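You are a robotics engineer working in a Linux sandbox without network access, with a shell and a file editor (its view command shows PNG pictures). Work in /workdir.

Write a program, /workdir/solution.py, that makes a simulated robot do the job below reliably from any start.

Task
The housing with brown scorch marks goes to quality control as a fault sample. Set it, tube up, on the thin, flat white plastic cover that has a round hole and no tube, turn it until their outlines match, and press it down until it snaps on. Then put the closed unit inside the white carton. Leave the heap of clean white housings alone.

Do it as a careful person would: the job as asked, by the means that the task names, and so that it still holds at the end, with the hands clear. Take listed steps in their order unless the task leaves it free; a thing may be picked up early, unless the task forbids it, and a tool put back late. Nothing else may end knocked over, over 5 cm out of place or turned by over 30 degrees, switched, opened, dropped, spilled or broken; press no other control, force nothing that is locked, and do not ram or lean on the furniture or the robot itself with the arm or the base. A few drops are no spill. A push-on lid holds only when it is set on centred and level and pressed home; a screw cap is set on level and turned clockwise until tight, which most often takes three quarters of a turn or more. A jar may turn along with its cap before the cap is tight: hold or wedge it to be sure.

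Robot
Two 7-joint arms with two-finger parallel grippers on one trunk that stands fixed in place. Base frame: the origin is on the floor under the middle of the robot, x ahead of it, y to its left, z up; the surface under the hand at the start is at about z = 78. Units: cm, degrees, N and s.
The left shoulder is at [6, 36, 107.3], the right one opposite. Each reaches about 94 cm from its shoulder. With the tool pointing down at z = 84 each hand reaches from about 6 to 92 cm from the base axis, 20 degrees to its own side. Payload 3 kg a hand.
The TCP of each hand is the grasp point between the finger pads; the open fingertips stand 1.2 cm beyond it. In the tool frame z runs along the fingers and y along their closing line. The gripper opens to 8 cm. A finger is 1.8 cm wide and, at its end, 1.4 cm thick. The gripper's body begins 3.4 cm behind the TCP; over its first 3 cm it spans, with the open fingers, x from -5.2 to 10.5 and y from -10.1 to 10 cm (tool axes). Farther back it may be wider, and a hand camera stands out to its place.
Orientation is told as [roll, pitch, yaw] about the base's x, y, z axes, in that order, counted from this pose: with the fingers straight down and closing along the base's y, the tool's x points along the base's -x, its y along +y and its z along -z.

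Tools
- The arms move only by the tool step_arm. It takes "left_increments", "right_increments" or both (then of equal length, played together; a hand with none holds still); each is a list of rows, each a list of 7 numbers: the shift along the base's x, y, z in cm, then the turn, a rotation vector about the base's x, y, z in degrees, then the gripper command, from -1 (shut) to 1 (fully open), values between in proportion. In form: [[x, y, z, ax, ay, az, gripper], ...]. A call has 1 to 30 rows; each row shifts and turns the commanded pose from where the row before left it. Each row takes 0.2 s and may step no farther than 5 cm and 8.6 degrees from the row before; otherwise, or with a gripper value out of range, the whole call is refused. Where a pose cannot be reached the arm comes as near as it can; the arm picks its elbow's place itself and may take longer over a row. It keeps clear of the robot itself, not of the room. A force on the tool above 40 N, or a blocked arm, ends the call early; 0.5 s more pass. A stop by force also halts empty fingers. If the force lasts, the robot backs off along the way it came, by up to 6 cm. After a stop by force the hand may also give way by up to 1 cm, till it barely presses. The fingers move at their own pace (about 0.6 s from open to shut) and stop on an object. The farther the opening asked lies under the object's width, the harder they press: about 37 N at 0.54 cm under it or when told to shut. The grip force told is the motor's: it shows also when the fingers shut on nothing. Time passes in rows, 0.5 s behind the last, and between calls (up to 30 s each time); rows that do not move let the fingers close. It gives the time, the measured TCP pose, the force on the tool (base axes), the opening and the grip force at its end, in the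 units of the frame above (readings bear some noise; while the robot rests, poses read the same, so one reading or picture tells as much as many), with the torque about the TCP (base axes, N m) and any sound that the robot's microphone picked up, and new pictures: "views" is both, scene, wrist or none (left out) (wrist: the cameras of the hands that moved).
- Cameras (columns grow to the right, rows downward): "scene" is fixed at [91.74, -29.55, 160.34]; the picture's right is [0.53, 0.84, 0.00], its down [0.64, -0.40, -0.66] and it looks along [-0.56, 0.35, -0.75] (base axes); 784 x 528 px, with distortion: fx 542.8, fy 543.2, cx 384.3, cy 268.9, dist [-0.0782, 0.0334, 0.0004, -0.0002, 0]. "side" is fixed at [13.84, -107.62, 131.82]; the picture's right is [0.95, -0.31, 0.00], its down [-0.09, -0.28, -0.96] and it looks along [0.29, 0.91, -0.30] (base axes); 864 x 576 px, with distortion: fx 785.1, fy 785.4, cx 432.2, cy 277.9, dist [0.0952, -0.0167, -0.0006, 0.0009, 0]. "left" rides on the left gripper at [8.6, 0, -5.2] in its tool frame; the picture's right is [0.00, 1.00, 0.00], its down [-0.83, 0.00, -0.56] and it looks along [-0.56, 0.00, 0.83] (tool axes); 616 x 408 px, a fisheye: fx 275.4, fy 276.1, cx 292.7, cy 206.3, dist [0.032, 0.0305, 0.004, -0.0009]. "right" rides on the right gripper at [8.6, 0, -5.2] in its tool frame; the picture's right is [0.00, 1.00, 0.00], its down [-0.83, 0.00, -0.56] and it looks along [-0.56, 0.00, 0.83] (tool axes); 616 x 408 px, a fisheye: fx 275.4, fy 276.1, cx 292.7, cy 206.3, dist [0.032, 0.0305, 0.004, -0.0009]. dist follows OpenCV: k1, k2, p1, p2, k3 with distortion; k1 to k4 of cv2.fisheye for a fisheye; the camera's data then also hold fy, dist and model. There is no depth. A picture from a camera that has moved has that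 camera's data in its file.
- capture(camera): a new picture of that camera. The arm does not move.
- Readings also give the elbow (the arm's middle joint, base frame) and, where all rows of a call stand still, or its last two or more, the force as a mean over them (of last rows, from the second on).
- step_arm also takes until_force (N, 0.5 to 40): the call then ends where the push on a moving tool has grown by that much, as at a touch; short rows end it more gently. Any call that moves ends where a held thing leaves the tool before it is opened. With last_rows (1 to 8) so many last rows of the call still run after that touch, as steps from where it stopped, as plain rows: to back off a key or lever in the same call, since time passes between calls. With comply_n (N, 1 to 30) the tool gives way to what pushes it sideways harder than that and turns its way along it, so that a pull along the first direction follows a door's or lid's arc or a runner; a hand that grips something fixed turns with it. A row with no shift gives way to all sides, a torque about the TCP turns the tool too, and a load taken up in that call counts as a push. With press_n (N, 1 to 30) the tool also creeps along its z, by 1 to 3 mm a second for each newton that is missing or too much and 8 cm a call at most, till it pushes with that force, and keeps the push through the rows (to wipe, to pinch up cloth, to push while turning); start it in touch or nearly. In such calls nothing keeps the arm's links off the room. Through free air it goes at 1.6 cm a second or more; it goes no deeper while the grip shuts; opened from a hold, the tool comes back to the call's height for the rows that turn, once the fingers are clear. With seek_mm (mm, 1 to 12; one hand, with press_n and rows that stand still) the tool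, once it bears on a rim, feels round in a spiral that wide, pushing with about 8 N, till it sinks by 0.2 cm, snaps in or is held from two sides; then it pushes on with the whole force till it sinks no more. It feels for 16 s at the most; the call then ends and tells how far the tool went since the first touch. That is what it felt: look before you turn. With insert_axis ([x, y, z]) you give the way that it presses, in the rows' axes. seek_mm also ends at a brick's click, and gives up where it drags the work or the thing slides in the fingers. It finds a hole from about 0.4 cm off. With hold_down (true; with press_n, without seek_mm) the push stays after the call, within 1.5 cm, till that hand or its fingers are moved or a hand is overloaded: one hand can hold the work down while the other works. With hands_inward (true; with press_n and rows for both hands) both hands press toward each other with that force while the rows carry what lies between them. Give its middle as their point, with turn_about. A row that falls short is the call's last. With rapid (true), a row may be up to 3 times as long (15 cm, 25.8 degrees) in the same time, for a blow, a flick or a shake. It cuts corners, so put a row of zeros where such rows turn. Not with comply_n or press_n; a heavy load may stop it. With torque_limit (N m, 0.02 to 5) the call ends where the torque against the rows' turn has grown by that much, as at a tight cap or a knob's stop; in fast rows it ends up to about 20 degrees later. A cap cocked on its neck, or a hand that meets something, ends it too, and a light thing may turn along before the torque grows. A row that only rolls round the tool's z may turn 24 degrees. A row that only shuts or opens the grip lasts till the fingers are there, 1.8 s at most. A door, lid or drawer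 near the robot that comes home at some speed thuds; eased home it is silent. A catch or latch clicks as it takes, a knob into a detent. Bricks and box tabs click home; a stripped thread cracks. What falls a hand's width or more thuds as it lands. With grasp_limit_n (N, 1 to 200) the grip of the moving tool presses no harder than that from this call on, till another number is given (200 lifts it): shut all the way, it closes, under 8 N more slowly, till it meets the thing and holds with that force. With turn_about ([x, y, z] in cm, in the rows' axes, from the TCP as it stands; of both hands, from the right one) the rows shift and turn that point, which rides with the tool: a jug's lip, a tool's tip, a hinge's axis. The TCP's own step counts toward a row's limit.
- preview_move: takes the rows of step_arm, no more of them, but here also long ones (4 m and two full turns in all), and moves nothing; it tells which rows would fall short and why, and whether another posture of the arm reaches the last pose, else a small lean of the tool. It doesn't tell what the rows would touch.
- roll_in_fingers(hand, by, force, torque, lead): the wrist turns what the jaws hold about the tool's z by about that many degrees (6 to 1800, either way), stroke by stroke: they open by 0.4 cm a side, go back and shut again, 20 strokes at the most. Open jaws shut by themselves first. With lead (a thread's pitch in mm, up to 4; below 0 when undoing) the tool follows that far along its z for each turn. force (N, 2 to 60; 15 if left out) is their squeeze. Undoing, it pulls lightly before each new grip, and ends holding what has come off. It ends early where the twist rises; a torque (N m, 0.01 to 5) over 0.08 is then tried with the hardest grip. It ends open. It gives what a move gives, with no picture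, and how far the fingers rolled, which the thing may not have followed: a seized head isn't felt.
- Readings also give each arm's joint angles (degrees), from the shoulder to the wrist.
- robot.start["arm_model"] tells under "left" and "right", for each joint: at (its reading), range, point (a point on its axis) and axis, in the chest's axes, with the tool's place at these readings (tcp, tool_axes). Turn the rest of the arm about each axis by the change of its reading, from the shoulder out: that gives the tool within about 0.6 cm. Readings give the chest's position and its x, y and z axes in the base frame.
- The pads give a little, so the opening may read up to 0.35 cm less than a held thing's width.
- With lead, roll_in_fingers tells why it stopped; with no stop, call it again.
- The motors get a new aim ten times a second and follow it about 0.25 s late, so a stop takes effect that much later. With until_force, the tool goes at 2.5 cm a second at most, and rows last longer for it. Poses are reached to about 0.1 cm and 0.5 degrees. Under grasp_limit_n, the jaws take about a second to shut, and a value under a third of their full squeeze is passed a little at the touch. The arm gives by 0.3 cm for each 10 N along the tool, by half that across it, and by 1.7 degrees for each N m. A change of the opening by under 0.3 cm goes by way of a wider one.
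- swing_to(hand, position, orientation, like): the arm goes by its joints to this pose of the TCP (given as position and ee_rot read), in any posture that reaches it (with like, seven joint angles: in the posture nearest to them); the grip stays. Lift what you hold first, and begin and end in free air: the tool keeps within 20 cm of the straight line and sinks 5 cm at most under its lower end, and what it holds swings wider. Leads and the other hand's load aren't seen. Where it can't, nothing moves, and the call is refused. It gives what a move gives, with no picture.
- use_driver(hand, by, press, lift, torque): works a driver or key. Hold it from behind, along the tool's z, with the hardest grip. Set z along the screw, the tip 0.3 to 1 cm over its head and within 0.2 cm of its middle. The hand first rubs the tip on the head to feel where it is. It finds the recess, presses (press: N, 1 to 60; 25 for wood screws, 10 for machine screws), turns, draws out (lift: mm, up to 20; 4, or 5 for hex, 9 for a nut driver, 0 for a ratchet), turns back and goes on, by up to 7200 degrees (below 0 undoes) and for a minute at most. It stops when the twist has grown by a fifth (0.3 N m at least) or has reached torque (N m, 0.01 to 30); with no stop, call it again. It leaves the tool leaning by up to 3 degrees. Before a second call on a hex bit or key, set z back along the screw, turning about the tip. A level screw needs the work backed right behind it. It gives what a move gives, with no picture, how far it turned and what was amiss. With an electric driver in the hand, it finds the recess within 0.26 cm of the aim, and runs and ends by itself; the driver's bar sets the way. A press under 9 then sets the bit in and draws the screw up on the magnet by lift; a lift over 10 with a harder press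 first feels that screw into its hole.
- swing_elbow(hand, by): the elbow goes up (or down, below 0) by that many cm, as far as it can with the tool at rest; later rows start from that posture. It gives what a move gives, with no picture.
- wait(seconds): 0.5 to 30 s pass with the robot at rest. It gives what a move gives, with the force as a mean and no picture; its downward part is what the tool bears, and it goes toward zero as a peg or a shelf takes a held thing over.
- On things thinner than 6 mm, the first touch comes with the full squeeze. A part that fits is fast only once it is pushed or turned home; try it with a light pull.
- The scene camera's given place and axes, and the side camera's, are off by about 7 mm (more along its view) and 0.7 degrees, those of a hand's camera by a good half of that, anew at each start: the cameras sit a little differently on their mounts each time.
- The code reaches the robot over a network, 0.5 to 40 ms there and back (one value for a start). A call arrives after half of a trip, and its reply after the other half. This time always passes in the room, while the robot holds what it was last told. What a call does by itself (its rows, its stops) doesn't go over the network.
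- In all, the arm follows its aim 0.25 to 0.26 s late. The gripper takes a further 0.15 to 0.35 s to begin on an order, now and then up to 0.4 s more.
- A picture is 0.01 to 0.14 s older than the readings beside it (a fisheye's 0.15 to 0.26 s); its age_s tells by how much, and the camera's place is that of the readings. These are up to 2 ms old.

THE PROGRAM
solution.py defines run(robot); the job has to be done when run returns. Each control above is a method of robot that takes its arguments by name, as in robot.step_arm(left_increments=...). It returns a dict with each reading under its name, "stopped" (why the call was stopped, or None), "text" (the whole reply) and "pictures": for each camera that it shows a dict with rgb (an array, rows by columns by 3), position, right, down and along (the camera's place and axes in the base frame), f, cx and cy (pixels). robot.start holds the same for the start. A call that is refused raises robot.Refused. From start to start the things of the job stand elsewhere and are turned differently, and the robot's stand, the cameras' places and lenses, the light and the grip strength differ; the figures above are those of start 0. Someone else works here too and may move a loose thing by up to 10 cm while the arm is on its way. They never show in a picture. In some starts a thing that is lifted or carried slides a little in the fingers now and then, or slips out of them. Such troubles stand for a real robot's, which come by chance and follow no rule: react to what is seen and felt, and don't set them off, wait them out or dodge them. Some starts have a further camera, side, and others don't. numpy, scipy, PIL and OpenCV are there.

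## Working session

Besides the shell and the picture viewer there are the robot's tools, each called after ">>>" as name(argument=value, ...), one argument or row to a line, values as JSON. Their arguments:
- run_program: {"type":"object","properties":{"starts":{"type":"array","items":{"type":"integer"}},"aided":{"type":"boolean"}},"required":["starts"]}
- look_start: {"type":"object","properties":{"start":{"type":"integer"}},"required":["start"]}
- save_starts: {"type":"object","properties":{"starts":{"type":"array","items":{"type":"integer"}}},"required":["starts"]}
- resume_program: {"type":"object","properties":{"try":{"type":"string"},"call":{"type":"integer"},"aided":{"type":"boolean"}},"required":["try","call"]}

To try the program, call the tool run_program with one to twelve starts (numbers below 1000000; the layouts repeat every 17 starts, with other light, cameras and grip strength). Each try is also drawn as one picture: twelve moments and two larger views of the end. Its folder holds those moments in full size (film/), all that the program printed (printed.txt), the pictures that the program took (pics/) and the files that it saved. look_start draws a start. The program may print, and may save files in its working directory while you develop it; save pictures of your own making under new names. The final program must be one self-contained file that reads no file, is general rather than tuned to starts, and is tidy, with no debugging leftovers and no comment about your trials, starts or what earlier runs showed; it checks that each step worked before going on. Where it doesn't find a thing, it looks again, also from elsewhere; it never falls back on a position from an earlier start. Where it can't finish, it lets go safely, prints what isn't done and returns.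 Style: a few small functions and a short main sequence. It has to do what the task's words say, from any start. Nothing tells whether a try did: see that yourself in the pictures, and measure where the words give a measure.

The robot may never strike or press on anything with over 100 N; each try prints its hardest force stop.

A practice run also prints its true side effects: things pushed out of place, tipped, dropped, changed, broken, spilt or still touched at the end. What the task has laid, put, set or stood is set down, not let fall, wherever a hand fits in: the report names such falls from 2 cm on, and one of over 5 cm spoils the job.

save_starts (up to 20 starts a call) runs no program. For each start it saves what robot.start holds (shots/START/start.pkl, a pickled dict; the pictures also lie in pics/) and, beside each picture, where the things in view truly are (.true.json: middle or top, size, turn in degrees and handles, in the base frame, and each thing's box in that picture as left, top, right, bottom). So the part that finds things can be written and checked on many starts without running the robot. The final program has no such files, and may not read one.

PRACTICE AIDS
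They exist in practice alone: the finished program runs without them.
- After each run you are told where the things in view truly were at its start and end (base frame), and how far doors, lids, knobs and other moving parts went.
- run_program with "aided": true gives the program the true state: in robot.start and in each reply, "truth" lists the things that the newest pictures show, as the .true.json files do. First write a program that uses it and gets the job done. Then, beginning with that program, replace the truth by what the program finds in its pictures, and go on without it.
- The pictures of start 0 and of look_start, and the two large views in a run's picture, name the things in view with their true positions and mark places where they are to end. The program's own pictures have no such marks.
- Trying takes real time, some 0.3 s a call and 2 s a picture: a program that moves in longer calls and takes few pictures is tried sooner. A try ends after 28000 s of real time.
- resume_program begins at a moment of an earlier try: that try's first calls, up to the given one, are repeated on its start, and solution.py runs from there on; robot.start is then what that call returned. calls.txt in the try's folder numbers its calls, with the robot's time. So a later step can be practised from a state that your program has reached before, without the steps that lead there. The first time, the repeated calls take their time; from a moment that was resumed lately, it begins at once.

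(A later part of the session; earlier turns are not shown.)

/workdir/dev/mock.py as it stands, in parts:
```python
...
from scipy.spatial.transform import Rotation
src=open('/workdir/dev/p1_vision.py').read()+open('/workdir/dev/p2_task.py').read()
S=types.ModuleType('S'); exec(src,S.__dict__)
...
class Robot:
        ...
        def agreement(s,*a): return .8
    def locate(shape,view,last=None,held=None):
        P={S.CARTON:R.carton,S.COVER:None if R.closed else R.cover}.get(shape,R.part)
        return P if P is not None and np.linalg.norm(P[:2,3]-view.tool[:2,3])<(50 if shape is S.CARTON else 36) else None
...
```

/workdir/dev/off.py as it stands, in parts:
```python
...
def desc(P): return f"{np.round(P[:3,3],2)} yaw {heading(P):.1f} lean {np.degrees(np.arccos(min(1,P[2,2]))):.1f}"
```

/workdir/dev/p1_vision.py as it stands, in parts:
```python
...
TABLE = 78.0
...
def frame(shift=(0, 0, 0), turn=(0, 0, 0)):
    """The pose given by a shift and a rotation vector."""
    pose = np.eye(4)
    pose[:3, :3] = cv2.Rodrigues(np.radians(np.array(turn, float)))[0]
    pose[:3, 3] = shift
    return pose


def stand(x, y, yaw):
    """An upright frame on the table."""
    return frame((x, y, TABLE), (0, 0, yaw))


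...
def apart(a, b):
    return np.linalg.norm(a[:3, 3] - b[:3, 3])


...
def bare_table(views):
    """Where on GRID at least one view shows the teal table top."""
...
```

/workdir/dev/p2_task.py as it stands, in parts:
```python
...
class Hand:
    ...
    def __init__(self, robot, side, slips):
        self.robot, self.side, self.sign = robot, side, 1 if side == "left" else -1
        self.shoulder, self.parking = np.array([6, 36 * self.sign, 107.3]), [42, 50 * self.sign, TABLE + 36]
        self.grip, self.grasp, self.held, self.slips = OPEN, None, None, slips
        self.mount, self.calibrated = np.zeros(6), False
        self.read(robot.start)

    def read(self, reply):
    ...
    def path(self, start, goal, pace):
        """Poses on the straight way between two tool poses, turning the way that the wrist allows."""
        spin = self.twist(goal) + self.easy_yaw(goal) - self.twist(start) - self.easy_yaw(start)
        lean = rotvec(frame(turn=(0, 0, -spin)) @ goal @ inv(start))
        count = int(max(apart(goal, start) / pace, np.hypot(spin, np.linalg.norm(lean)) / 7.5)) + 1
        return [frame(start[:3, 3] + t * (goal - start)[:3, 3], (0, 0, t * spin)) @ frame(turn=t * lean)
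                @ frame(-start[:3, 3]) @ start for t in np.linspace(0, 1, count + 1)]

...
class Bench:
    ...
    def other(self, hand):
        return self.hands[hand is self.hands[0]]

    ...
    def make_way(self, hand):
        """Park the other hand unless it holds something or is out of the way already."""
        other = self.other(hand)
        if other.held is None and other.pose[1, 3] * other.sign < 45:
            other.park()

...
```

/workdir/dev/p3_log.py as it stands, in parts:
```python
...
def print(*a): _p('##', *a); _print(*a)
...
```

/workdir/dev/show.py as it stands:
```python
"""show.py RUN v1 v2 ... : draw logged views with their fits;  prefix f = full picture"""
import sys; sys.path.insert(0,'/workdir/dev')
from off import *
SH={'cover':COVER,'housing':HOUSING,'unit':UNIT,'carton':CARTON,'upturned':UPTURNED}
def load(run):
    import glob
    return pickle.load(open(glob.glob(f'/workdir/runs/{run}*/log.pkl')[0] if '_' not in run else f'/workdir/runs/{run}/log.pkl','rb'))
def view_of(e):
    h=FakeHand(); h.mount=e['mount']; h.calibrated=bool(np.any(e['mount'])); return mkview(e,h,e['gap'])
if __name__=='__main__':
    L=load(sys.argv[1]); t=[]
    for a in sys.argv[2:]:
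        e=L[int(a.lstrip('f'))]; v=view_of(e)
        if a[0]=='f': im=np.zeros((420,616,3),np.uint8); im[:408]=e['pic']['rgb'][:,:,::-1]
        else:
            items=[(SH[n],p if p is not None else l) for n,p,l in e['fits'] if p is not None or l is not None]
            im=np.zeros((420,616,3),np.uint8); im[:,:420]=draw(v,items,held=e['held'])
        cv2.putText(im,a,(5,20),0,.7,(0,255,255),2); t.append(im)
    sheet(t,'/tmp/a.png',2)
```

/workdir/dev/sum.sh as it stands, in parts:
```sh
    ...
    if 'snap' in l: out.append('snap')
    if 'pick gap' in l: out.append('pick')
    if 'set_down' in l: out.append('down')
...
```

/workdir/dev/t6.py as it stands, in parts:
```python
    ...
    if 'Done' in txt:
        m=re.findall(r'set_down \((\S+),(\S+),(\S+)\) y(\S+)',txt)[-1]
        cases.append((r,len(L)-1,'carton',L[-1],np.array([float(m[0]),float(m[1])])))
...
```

```bash
cd /workdir; python - <<'E'
p='dev/p2_task.py'; s=open(p).read()
def rep(a,b):
    global s
    assert s.count(a)==1,(a,s.count(a)); s=s.replace(a,b)
rep('[42, 50 * self.sign, TABLE + 36]','[42, 58 * self.sign, TABLE + 36]')
rep('other.held is None and other.pose[1, 3] * other.sign < 45','other.held is None and apart(other.pose, frame(other.parking)) > 2')
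open(p,'w').write(s)
E
cat > dev/t20.py <<'E'
import sys,re,glob,os; sys.path.insert(0,'/workdir/dev')
from show import *
import collections
first=collections.defaultdict(list)
for f in sorted(glob.glob('runs/0*/log.txt')):
    r=f.split('/')[1]; n=int(r.split('start')[1])
    if r[:3] in('012','018','019','024','025'): continue
    txt=open(f).read().split('pick gap')[0] ; txt2=open(f).read().split('snap')[0]
    for nm,t in (('housing',txt),('cover',txt2)):
        for m in re.finditer(r' v\d+ \w '+nm+r' \((\S+),(\S+),(\S+)\)',t): first[n%17,nm].append((float(m[1]),float(m[2]),r))
for k,v in sorted(first.items()):
    A=np.array([x[:2] for x in v]); d=np.linalg.norm(A-np.median(A,0),axis=1)
    if d.max()>2: print(k,[(x,round(e,1)) for x,e in zip(v,d) if e>2][:4])
print('checked',len(first))
import warnings; warnings.simplefilter('error')
L=load('026_start47'); rng=np.random.default_rng(0)
for i in (0,3,7,len(L)-1):
    e=dict(L[i])
    for kind in ('real','black','white'):
        if kind!='real':
            if i: continue
            e['pic']=dict(e['pic'],rgb=np.full_like(e['pic']['rgb'],0 if kind=='black' else 255))
        v=view_of(e)
        for n,sh in SH.items():
            last=stand(*rng.uniform(-60,140,2),rng.uniform(0,360))@sh.rest
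            try: p=locate(sh,v,last,e['held']); bare_table([v])
            except Exception as x: print(i,kind,n,repr(x)[:120]); continue
            if p is not None: print(i,kind,n,desc(p),round(v.agreement(sh,p,e['held']),2))
E
time python dev/t20.py
```

```text
(1, 'housing') [((68.13, -4.39, '013_start1'), np.float64(4.3))]
(3, 'housing') [((62.93, -18.37, '013_start20'), np.float64(8.4)), ((62.92, -18.39, '013_start20'), np.float64(8.4)), ((62.98, -17.99, '013_start20'), np.float64(8.0)), ((62.94, -17.99, '013_start20'), np.float64(8.0))]
(11, 'housing') [((80.8, -2.08, '014_start11'), np.float64(3.0)), ((80.28, -1.84, '014_start11'), np.float64(3.2)), ((80.79, -2.47, '014_start11'), np.float64(3.2)), ((80.84, -2.49, '014_start11'), np.float64(3.2))]
checked 34
0 real cover [ 65.49 -26.73  79.5 ] yaw -66.9 lean 12.8 0.81
0 real housing [47.98 -5.24 77.82] yaw -89.1 lean 0.2 0.63
0 real unit [48.07 -5.72 79.28] yaw -88.8 lean 12.8 0.5
0 black cover RuntimeWarning('invalid value encountered in divide')
0 black housing RuntimeWarning('invalid value encountered in divide')
0 black unit RuntimeWarning('invalid value encountered in divide')
0 black carton RuntimeWarning('invalid value encountered in divide')
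0 black upturned RuntimeWarning('invalid value encountered in divide')
3 real housing [47.99 -4.94 77.5 ] yaw -89.8 lean 0.2 0.82
3 real unit [48.   -4.94 77.51] yaw -89.8 lean 0.3 0.82
19 real housing [39.29 38.15 79.77] yaw -35.7 lean 12.3 0.69
19 real unit [39.3  38.14 79.75] yaw -35.9 lean 12.7 0.69Exception ignored in: <_io.FileIO name='/workdir/runs/026_start47/log.pkl' mode='rb' closefd=True>
Traceback (most recent call last):
  File "/workdir/dev/show.py", line 7, in load
    return pickle.load(open(glob.glob(f'/workdir/runs/{run}*/log.pkl')[0] if '_' not in run else f'/workdir/runs/{run}/log.pkl','rb'))
ResourceWarning: unclosed file <_io.BufferedReader name='/workdir/runs/026_start47/log.pkl'>

real	1m26.576s
user	1m24.640s
sys	0m2.012s
```

```bash
cd /workdir && cat dev/build.sh && wc -l dev/p1_vision.py dev/p2_task.py && cat dev/p2_task.py
```

```text
#!/bin/bash
cd /workdir
if [ "$1" = final ]; then cat dev/p1_vision.py dev/p2_task.py > solution.py; else cat dev/p1_vision.py dev/p2_task.py dev/p3_log.py > solution.py; fi
python -c "import solution" && wc -l solution.py; rm -rf __pycache__
  452 dev/p1_vision.py
  554 dev/p2_task.py
 1006 total


# ---------------------------------------------------------------- hands

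DOWN = np.diag([-1.0, 1.0, -1.0, 1.0])
OPEN, AJAR, SHUT = 1.0, 0.25, -1.0
LOW, HOVER, CARRY = TABLE + 8, TABLE + 16, TABLE + 21
AWKWARD, IMPOSSIBLE = 1.2, 10
EASY_JOINTS = [0, 0, 0, 110, 0, 70, 0]


class Trouble(Exception):
    """A step has not worked, so the table has to be looked at anew."""


def level(tool, z):
    """The tool pose moved straight up or down to this height."""
    return up(z - tool[2, 3]) @ tool


def shifted(tool, spot):
    """The tool pose moved sideways to this spot."""
    return frame((*(spot - tool[:2, 3]), 0)) @ tool


def upright(x, y, z, yaw):
    return frame((x, y, z), (0, 0, yaw)) @ DOWN


class Hand:
    """One arm: its readings, the error of its camera's mount and the pose of what it holds."""

    def __init__(self, robot, side, slips):
        self.robot, self.side, self.sign = robot, side, 1 if side == "left" else -1
        self.shoulder, self.parking = np.array([6, 36 * self.sign, 107.3]), [42, 58 * self.sign, TABLE + 36]
        self.grip, self.grasp, self.held, self.slips = OPEN, None, None, slips
        self.mount, self.calibrated = np.zeros(6), False
        self.read(robot.start)

    def read(self, reply):
        turn = Rotation.from_euler("xyz", reply[self.side + "_ee_rot"], degrees=True).as_rotvec(degrees=True)
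        self.pose = frame(reply[self.side + "_position"], turn) @ DOWN
        self.gap = reply[self.side + "_finger_gap"]
        if self.held is not None and abs(self.gap - 2 * TUBE_RADIUS) > 0.5:
            self.held = None
            self.slips.append(self.pose)
            raise Trouble("the tube is not between the fingers")
        return reply

    def easy_yaw(self, tool):
        """The tool's yaw that puts the wrist into the middle of its range at this place."""
        x, y, _ = tool[:3, 3] - self.shoulder
        return np.degrees(np.arctan2(y, x)) - 45 * self.sign

    def twist(self, tool):
        return (heading(tool @ DOWN) - self.easy_yaw(tool) + 180) % 360 - 180

    def spare_reach(self, tool):
        x, y, z = place(inv(tool), self.shoulder)
        return 70.2 - np.hypot(np.hypot(x, y) - 8.8, z + 20.7)

    def step(self, rows, **options):
        rows = [[*map(float, row), self.grip] for row in rows]
        return self.read(self.robot.step_arm(**{self.side + "_increments": rows}, **options))

    def path(self, start, goal, pace):
        """Poses on the straight way between two tool poses, turning the way that the wrist allows."""
        spin = self.twist(goal) + self.easy_yaw(goal) - self.twist(start) - self.easy_yaw(start)
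        lean = rotvec(frame(turn=(0, 0, -spin)) @ goal @ inv(start))
        count = int(max(apart(goal, start) / pace, np.hypot(spin, np.linalg.norm(lean)) / 7.5)) + 1
        return [frame(start[:3, 3] + t * (goal - start)[:3, 3], (0, 0, t * spin)) @ frame(turn=t * lean)
                @ frame(-start[:3, 3]) @ start for t in np.linspace(0, 1, count + 1)]

    def follow(self, goal, pace, **options):
        poses = self.path(self.pose, goal, pace)
        rows = [(*(b - a)[:3, 3], *rotvec(b @ inv(a))) for a, b in zip(poses, poses[1:])]
        for first in range(0, len(rows), 30):
            reply = self.step(rows[first:first + 30], **options)
            if reply["stopped"]:
                break
        return reply

    def move(self, goal, pace=3.5):
        """Go straight to a tool pose, or as near as the arm reaches; a cramped arm changes its posture."""
        goal = frame(unit(self.shoulder - goal[:3, 3]) * max(0, -self.spare_reach(goal))) @ goal
        for _ in range(2):
            stopped = self.follow(goal, pace)["stopped"]
            if apart(goal, self.pose) < 1.5:
                return
            if stopped:
                raise Trouble(f"the {self.side} hand was {stopped}")
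            self.read(self.robot.swing_elbow(hand=self.side, by=40))
        if self.held is None and self.pose[2, 3] > CARRY - 1:
            self.read(self.robot.swing_to(hand=self.side, position=self.parking, orientation=[0, 0, 0], like=EASY_JOINTS))
        raise Trouble(f"the {self.side} arm does not get through")

    def feel(self, goal, pace, force):
        """Go toward a tool pose till the push has grown by this force; give the reply's text."""
        return self.follow(goal, pace, until_force=force)["text"]

    def settle(self, goal):
        """Go to a pose and work off what is left of the error."""
        for _ in range(4):
            self.move(goal, 1.5)
            self.read(self.robot.wait(seconds=0.5))
            if apart(goal, self.pose) < 0.06 and np.linalg.norm(rotvec(inv(goal) @ self.pose)) < 0.5:
                break
        if apart(goal, self.pose) > 0.4:
            raise Trouble(f"the {self.side} hand does not get to its aim")

    def travel(self, goal, height):
        """Rise to this height at least, cross over and come down to the pose."""
        if self.pose[2, 3] < height - 0.5:
            self.move(level(self.pose, height))
        self.move(level(goal, max(height, goal[2, 3])))
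        if goal[2, 3] < height - 0.5:
            self.move(goal)

    def set_grip(self, grip):
        self.grip = grip
        self.step([np.zeros(6)] * 3)

    def look(self):
        self.read(self.robot.wait(seconds=0.5))
        return View(self.robot.capture(camera=self.side)["pictures"][self.side], self)

    def park(self):
        self.travel(upright(*self.parking, 0), CARRY)


# ---------------------------------------------------------------- the workbench

# Points on the underside of the gripper's body, with its camera, and round the wrist (tool frame).
PALM = [(3, -10.2), (3, -3), (10.8, -3), (10.8, 3), (3, 3), (3, 10.2), (-3, 10.2),
        (-3, 3), (-5.3, 3), (-5.3, -3), (-3, -3), (-3, -10.2), (3, -10.2)]
HAND_POINTS = np.vstack([at_height(along(PALM, 1.0)[0], z) for z in (-3.4, -5.5, -7.7, -10)])
LOOKOUTS = [(60, 22, 46), (54, 42, 40), (62, 6, 40), (48, 24, 36), (70, 32, 36)]


def wall_distance(carton, points):
    """How far each point is from the carton's walls."""
    points = place(inv(carton), points)
    distances = []
    for a, b, height in CARTON_WALLS:
        wall, offset = np.subtract(b, a), points[..., :2] - a
        across = offset - np.clip(offset @ wall / (wall @ wall), 0, 1)[..., None] * wall
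        distances.append(np.hypot(np.linalg.norm(across, axis=-1), np.maximum(points[..., 2] - height, 0)))
    return np.min(distances, axis=0)


class Bench:
    """Both hands, and what they have seen of the table."""

    def __init__(self, robot):
        self.carton, self.bare, self.views, self.slips = None, None, [], []
        self.hands = [Hand(robot, side, self.slips) for side in ("right", "left")]
        self.closed, self.vain_searches = False, 0

    def other(self, hand):
        return self.hands[hand is self.hands[0]]

    def nearest(self, pose):
        return min(self.hands, key=lambda hand: np.linalg.norm(pose[:3, 3] - hand.shoulder))

    def holder(self):
        return next((hand for hand in self.hands if hand.held is not None), None)

    def lookouts(self):
        """Hands and places to look from; after a slip also over its place and over the carton."""
        usual = [(hand, (x, y * hand.sign, TABLE + height)) for x, y, height in LOOKOUTS for hand in self.hands]
        places = [self.slips[-1], self.carton] if self.slips else []
        return usual[:2] + [(self.nearest(pose), (*pose[:2, 3], TABLE + 28)) for pose in places] + usual[2:]

    def survey(self, *shapes):
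        """Look down with the empty hands till the carton and the shapes are found; give None for a shape unseen."""
        found, views = dict.fromkeys((CARTON, *shapes)), []
        for hand, spot in self.lookouts():
            if hand.held is None and any(pose is None for pose in found.values()):
                self.make_way(hand)
                hand.travel(frame(np.add(spot, (0, 0, 1.5 * self.vain_searches)), (0, 22, 0)) @ DOWN, CARRY)
                hand.set_grip(OPEN)
                views.append(hand.look())
                found = {shape: locate(shape, views[-1], self.carton if shape is CARTON else None)
                         if pose is None else pose for shape, pose in found.items()}
        self.vain_searches += any(pose is None for pose in found.values())
        if found[CARTON] is None:
            raise Trouble("the carton is not to be seen")
        self.carton, self.bare, self.views = found[CARTON], bare_table(views), views
        return [found[shape] for shape in shapes]

    def make_way(self, hand):
        """Park the other hand unless it holds something or is out of the way already."""
        other = self.other(hand)
        if other.held is None and apart(other.pose, frame(other.parking)) > 2:
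            other.park()

    def strain(self, hand, tool):
        """How near a tool pose comes to the arm's limits, the table and the carton."""
        points = place(tool, HAND_POINTS)
        spare = np.array([hand.spare_reach(tool), (140 - abs(hand.twist(tool))) / 12,
                          5 * (points[:, 2].min() - TABLE - 0.7), 2 * (wall_distance(self.carton, points).min() - 1)])
        return np.exp(-spare / 2).sum() + IMPOSSIBLE * (spare.min() < 0)

    def clutter(self, tool):
        """The share of the hand that would be over anything but bare table."""
        cells = (place(tool, HAND_POINTS)[:, :2] - GRID[0, 0]) / CELL
        return 1 - sample(self.bare.astype(float), cells[:, ::-1]).mean()

    def free_spot(self, hand, taker):
        """A bare place clear of the carton, near this hand and within reach of the taker too."""
        points = np.dstack([GRID, np.full(GRID.shape[:2], TABLE)])
        spare = [CELL * ndimage.distance_transform_edt(self.bare) - 6, (wall_distance(self.carton, points) - 11) / 2]
        spare += [73 - np.linalg.norm(GRID - each.shoulder[:2], axis=-1) for each in (hand, taker)]
        score = np.minimum(np.min(spare, axis=0), 3) - 0.03 * np.linalg.norm(GRID - hand.pose[:2, 3], axis=-1)
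        return GRID[np.unravel_index(score.argmax(), score.shape)]

    def in_carton(self, pose):
        return (np.abs(inv(self.carton) @ pose)[:3, 3] < (8, 10.5, 6)).all()


# ---------------------------------------------------------------- picking and placing

# The tool in the part's frame: on the tube, at any turn about it, and leaning if the reach calls for it.
GRASPS = [frame((0, 0, 2.9 + abs(lean) / 200), (0, 0, yaw)) @ frame(turn=(0, lean, 0)) @ DOWN
          for yaw in range(0, 360, 5) for lean in (0, -10, 10, -20, 20, -26, 26, -32, 32)]


def best_grasp(bench, hand, *poses):
    """The easiest grasp for a part that has to be in all these poses, and its worst strain."""
    grasp = min(GRASPS, key=lambda grasp: 5 * grasp[2, 2] + sum(
        bench.strain(hand, pose @ grasp) + 0.3 * bench.clutter(pose @ grasp) for pose in poses))
    return grasp, max(bench.strain(hand, pose @ grasp) for pose in poses)


def see(hand, shape, last):
    """Look for a thing that was at this pose; give the view and where the thing is now."""
    view = hand.look()
    pose = locate(shape, view, last, hand.held)
    if pose is None:
        raise Trouble("a thing is no longer where it was seen")
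    return view, pose


def inspect(bench, hand, shape, pose):
    """Look at a part from close by and give its pose.

    The first time, a hand looks from three sides, which also tells how its camera sits on it.
    """
    bench.make_way(hand)
    views, seen, above = [], [], upright(*pose[:2, 3], HOVER, 0)
    for yaw in (0,) if hand.calibrated else (-55, 0, 55):
        hand.travel(upright(*pose[:2, 3], HOVER, hand.easy_yaw(above) + yaw), HOVER)
        view, pose = see(hand, shape, pose)
        views.append(view)
        seen.append(pose)
    if hand.calibrated:
        return pose
    if lies_normally(shape, pose):
        pose = fit(shape, views, stand(*pose[:2, 3], heading(pose)) @ shape.rest, ON_TABLE, seen=seen)
    else:
        pose = fit(shape, views, pose, LOOSE, seen=seen)
    hand.calibrated = min(view.agreement(shape, pose) for view in views) > 0.5
    if not hand.calibrated:
        hand.mount = np.zeros(6)
        raise Trouble("the views of the part do not agree")
    cartons = (locate(CARTON, view, bench.carton) for view in bench.views if view.hand is hand)
    bench.carton = next((carton for carton in cartons if carton is not None), bench.carton)
    return pose


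def pick(bench, hand, shape, pose, *goals):
    """Grip the part by its tube, so that the hand can also bring it to the goals."""
    bench.make_way(hand)
    if not hand.calibrated:
        pose = inspect(bench, hand, shape, pose)
    hand.grasp, strain = best_grasp(bench, hand, pose, *goals)
    if strain > IMPOSSIBLE:
        raise Trouble("the part is out of reach")
    hand.grip = AJAR
    hand.travel(level(pose @ hand.grasp, HOVER), HOVER)
    for height in (4, 0):
        _, seen = see(hand, shape, pose)
        if not unmoved(pose, seen):
            raise Trouble("the part has been moved")
        pose = seen
        hand.feel(pose @ up(height) @ hand.grasp, 1.5, 8)
        if apart(hand.pose, pose @ up(height) @ hand.grasp) > 0.5:
            raise Trouble("the fingers met something on the way down")
    grip(hand, pose)


def grip(hand, pose):
    """Shut the open fingers on the tube of the part at this pose."""
    hand.settle(pose @ hand.grasp)
    hand.set_grip(SHUT)
    hand.held = inv(hand.pose) @ pose
    hand.set_grip(SHUT)


def measure_hold(hand, view):
    """Bring the pose of the housing in the fingers up to date; it may have slid, twisted or swung in them."""
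    slides = [up(-depth) for depth in (0, 0.4, 0.8, 1.2, 1.6, -0.4)]
    twists = [frame(turn=(0, 0, angle)) for angle in (-6, 6, -12, 12, -20, 20)]
    swings = [hand.grasp @ frame(turn=(0, angle, 0)) @ inv(hand.grasp) for angle in (-7, 7)]
    pose, best = view.tool @ hand.held, 0
    for changes in (slides, twists, swings, slides, twists):
        for seen in [fit(HOUSING, [view], pose @ change, IN_FINGERS) for change in changes]:
            if view.agreement(HOUSING, seen) > best:
                pose, best = seen, view.agreement(HOUSING, seen)
        if best > 0.72:
            break
    if best < 0.45:
        raise Trouble("the housing sits askew in the fingers")
    hand.held = inv(view.tool) @ pose


def set_down(hand, pose):
    """Lower the held part to this pose till it touches, let go and rise."""
    tool = pose @ inv(hand.held)
    hand.move(up(2.5) @ tool, 2.5)
    hand.feel(up(-1) @ tool, 0.2, 4)
    hand.held = None
    hand.set_grip(AJAR)
    hand.move(hand.pose @ up(-2.5), 1.5)
    hand.move(level(hand.pose, HOVER))


def set_aside(bench, hand, taker):
    """Put the held part on a free spot that the taker reaches; give its new pose."""
    bench.bare |= bare_table([hand.look()])
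    x, y = bench.free_spot(hand, taker)
    poses = [stand(x, y, yaw) @ (UNIT if bench.closed else HOUSING).rest for yaw in range(0, 360, 10)]
    pose = min(poses, key=lambda pose: bench.strain(hand, pose @ inv(hand.held))
               + abs(heading(pose @ inv(hand.pose @ hand.held))) / 1000)
    carry(bench, hand, up(3) @ pose @ inv(hand.held))
    set_down(hand, pose)
    return pose


def carry(bench, hand, goal):
    """Bring the held part to a tool pose, no higher over the table than the carton makes necessary."""
    start, points = hand.pose, np.vstack([HAND_POINTS, place(hand.held, UNIT.points[::8] - (0, 0, 2.5))])

    def room(height, *stops):
        way = [tool for a, b in zip(stops, stops[1:]) for tool in hand.path(level(a, height), level(b, height), 1.5)]
        return way, np.array([wall_distance(bench.carton, place(tool, points)).min() for tool in way])

    if start[2, 3] > HOVER:
        return hand.travel(goal, CARRY)
    for via in (start, shifted(start, bench.free_spot(hand, hand))):
        if room(LOW, start, via, goal)[1].min() > 1:
            hand.travel(level(via, LOW), LOW)
            return hand.travel(goal, LOW)
    way, distances = room(LOW, start, goal)
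    rise = way[max(np.argmax(distances < 5) - 1, 0)]
    turned = shifted(goal, rise[:2, 3]) if goal[2, 3] > HOVER else rise
    height = HOVER if room(HOVER, rise, turned, goal)[1].min() > 1 else CARRY
    hand.travel(rise, LOW)
    hand.travel(level(turned, height), height)
    hand.travel(level(goal, height), height)
    hand.move(goal)


def move_aside(bench, taker, shape, pose):
    """Bring the part to a free spot with the hand that gets at it best; give its new pose."""
    hand = min(bench.hands, key=lambda hand: best_grasp(bench, hand, pose)[1])
    pick(bench, hand, shape, pose)
    return set_aside(bench, hand, taker)


def look_over(bench, hand, shape, pose):
    """Inspect the part with this hand if it gets there easily, or else with the nearest."""
    return inspect(bench, hand if best_grasp(bench, hand, pose)[1] < AWKWARD else bench.nearest(pose), shape, pose)


def take(bench, hand, shape, pose, *goals):
    """Get the part into this hand. If it lies awkwardly for that, it is first moved to a free spot."""
    if best_grasp(bench, hand, pose, *goals)[1] > AWKWARD:
        pose = move_aside(bench, hand, shape, pose)
    pick(bench, hand, shape, pose, *goals)


def turn_over(bench, pose):
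    """Pinch the raised edge of the upturned unit, swing it tube up and lay it on a free spot."""
    def leaning(spot, way, lean, yaw):
        return frame(spot, (0, 0, way)) @ frame(turn=(0, lean, 0)) @ upright(0, 0, 0, yaw)

    pose = inspect(bench, bench.nearest(pose), UPTURNED, pose)
    downhill = np.degrees(np.arctan2(pose[1, 2], pose[0, 2]))
    edge = pose[:3, 3] + 2.8 * unit((0, 0, 1) - pose[2, 2] * pose[:3, 2])
    pinches = [(hand, leaning(edge, downhill, lean, yaw), yaw)
               for hand in bench.hands for lean in (-35, -20, -5) for yaw in (-90, 90)]
    hand, tool, yaw = min(pinches, key=lambda pinch: bench.strain(*pinch[:2]) - 5 * pinch[1][2, 2])
    if bench.strain(hand, tool) > IMPOSSIBLE:
        raise Trouble("the unit lies upside down where no hand gets at it")
    bench.make_way(hand)
    hand.grip = AJAR
    hand.travel(tool @ up(-4), HOVER)
    hand.feel(tool, 1.5, 8)
    hand.set_grip(SHUT)
    hand.set_grip(SHUT)
    spot = (*bench.free_spot(hand, hand), TABLE + 6.5)
    tool = min((leaning(spot, way, 50, yaw) for way in range(0, 360, 10)), key=lambda tool: bench.strain(hand, tool))
    hand.travel(tool, TABLE + 11)
    hand.set_grip(AJAR)
    hand.move(tool @ up(-5), 1.5)


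def find_upturned(bench):
    """The pose of the unit if the last survey shows it upside down near where it has slipped."""
    for view in bench.views if bench.slips else ():
        pose = locate(UPTURNED, view)
        if pose is not None and apart(pose, bench.slips[-1]) < 40:
            return pose
    raise Trouble("the unit is not to be seen")


# ---------------------------------------------------------------- the job

def line_up(hand, cover):
    """From above the cover, come down in stages till the outlines match just over it."""
    for height in (3.2, 0.8):
        view = hand.look()
        measure_hold(hand, view)
        seen = locate(COVER, view, cover, hand.held)
        if not unmoved(seen, cover):
            raise Trouble("the cover has been moved")
        cover = seen
        hand.settle(cover @ up(height) @ inv(hand.held))
    return cover


def press(bench, hand, cover, force):
    """Press the housing home and lift it; give the cover's pose if it has not come along."""
    bench.closed = "snap" in hand.feel(cover @ up(-1) @ inv(hand.held), 0.15, force)
    if bench.closed and apart(hand.pose, cover @ hand.grasp) > 0.4:
        hand.held = None
        hand.set_grip(AJAR)
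        grip(hand, cover)
    hand.move(cover @ up(1.5) @ inv(hand.held), 0.5)
    hand.move(cover @ up(5.5) @ inv(hand.held), 2.5)
    left_behind = locate(COVER, hand.look(), cover, hand.held)
    if left_behind is None and not bench.closed:
        raise Trouble("the cover is gone, but no snap was heard")
    bench.closed = left_behind is None
    return left_behind


def close_unit(bench):
    if bench.closed:
        return
    housing, cover = bench.survey(HOUSING, COVER)
    if housing is None:
        raise Trouble("the scorched housing is not to be seen")
    hand = bench.nearest(housing if cover is None else cover)
    housing = look_over(bench, hand, HOUSING, housing)
    if cover is None:
        if not lies_normally(HOUSING, housing):
            move_aside(bench, hand, HOUSING, housing)
        raise Trouble("the cover was not to be seen")
    take(bench, hand, HOUSING, housing, cover)
    carry(bench, hand, cover @ up(5.5) @ inv(hand.held))
    for force in (12, 15, 18, 20):
        cover = press(bench, hand, line_up(hand, cover), force)
        if bench.closed:
            return
    hand.calibrated = False
    raise Trouble("the housing does not snap on")


def place_in_carton(bench, hand):
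    """The pose for the held unit in the carton that leaves the hand most room, and its strain."""
    poses = [bench.carton @ frame((x, y, 0.2), (0, 0, yaw)) @ ON_LEGS
             for x in (-2.5, -1.25, 0) for y in (-2, 0, 2) for yaw in range(0, 360, 6)]
    strains = [bench.strain(hand, pose @ inv(hand.held)) + 0.02 * apart(pose, bench.carton) for pose in poses]
    return poses[np.argmin(strains)], min(strains)


def fetch_unit(bench):
    """Get the unit into a hand that can put it into the carton; give None if it has to stay where it is in there."""
    holder, taker = bench.holder(), bench.nearest(bench.carton)
    if holder is not None:
        bench.survey()
        if place_in_carton(bench, holder)[1] < AWKWARD:
            return holder
        set_aside(bench, holder, taker)
    pose, = bench.survey(UNIT)
    if pose is None:
        pose = find_upturned(bench)
        if bench.in_carton(pose):
            return None
        turn_over(bench, pose)
        raise Trouble("the unit lay upside down")
    pose = look_over(bench, taker, UNIT, pose)
    if lies_normally(HOUSING, pose):
        bench.closed = False
        raise Trouble("the housing lies flat, so its cover is off")
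    if bench.in_carton(pose) and best_grasp(bench, taker, pose)[1] > AWKWARD:
        return None
    take(bench, taker, UNIT, pose)
    return taker


def pack_unit(bench):
    hand = fetch_unit(bench)
    if hand is None:
        print("The unit has slipped into the carton, and lies so that it cannot be set down anew.")
        return
    bench.make_way(hand)
    for _ in range(3):
        pose, strain = place_in_carton(bench, hand)
        if strain > IMPOSSIBLE:
            break
        carry(bench, hand, level(pose @ inv(hand.held), CARRY))
        planned, (_, bench.carton) = bench.carton, see(hand, CARTON, bench.carton)
        pose, strain = place_in_carton(bench, hand)
        if unmoved(planned, bench.carton) and strain < IMPOSSIBLE:
            hand.move(level(pose @ inv(hand.held), CARRY))
            set_down(hand, pose)
            if not looks_right(UNIT, hand.look(), pose):
                raise Trouble("the unit is not where it was set down")
            return
    raise Trouble("the carton is out of reach")


def let_go(bench):
    """Put down what is held and get both hands off the table."""
    for hand in bench.hands:
        if hand.held is not None:
            set_aside(bench, hand, hand)
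        if hand.pose[2, 3] < CARRY - 1:
            hand.set_grip(AJAR)
            hand.feel(level(hand.pose, CARRY), 3.5, 30)


def attempt(robot, bench, *steps):
    """Whether all of the steps went through."""
    try:
        for step in steps:
            step(bench)
    except (Trouble, robot.Refused) as trouble:
        print(f"Setback: {trouble}.")
        return False
    return True


def run(robot):
    bench = Bench(robot)
    done = any(attempt(robot, bench, let_go, close_unit, pack_unit) for _ in range(16) if bench.vain_searches < 6)
    any(attempt(robot, bench, let_go) for _ in range(3))
    if done:
        print("Done: the closed unit lies in the carton.")
    else:
        print("Not done: the unit is " + ("closed, but" if bench.closed else "not closed and") + " not set down in the carton.")
```

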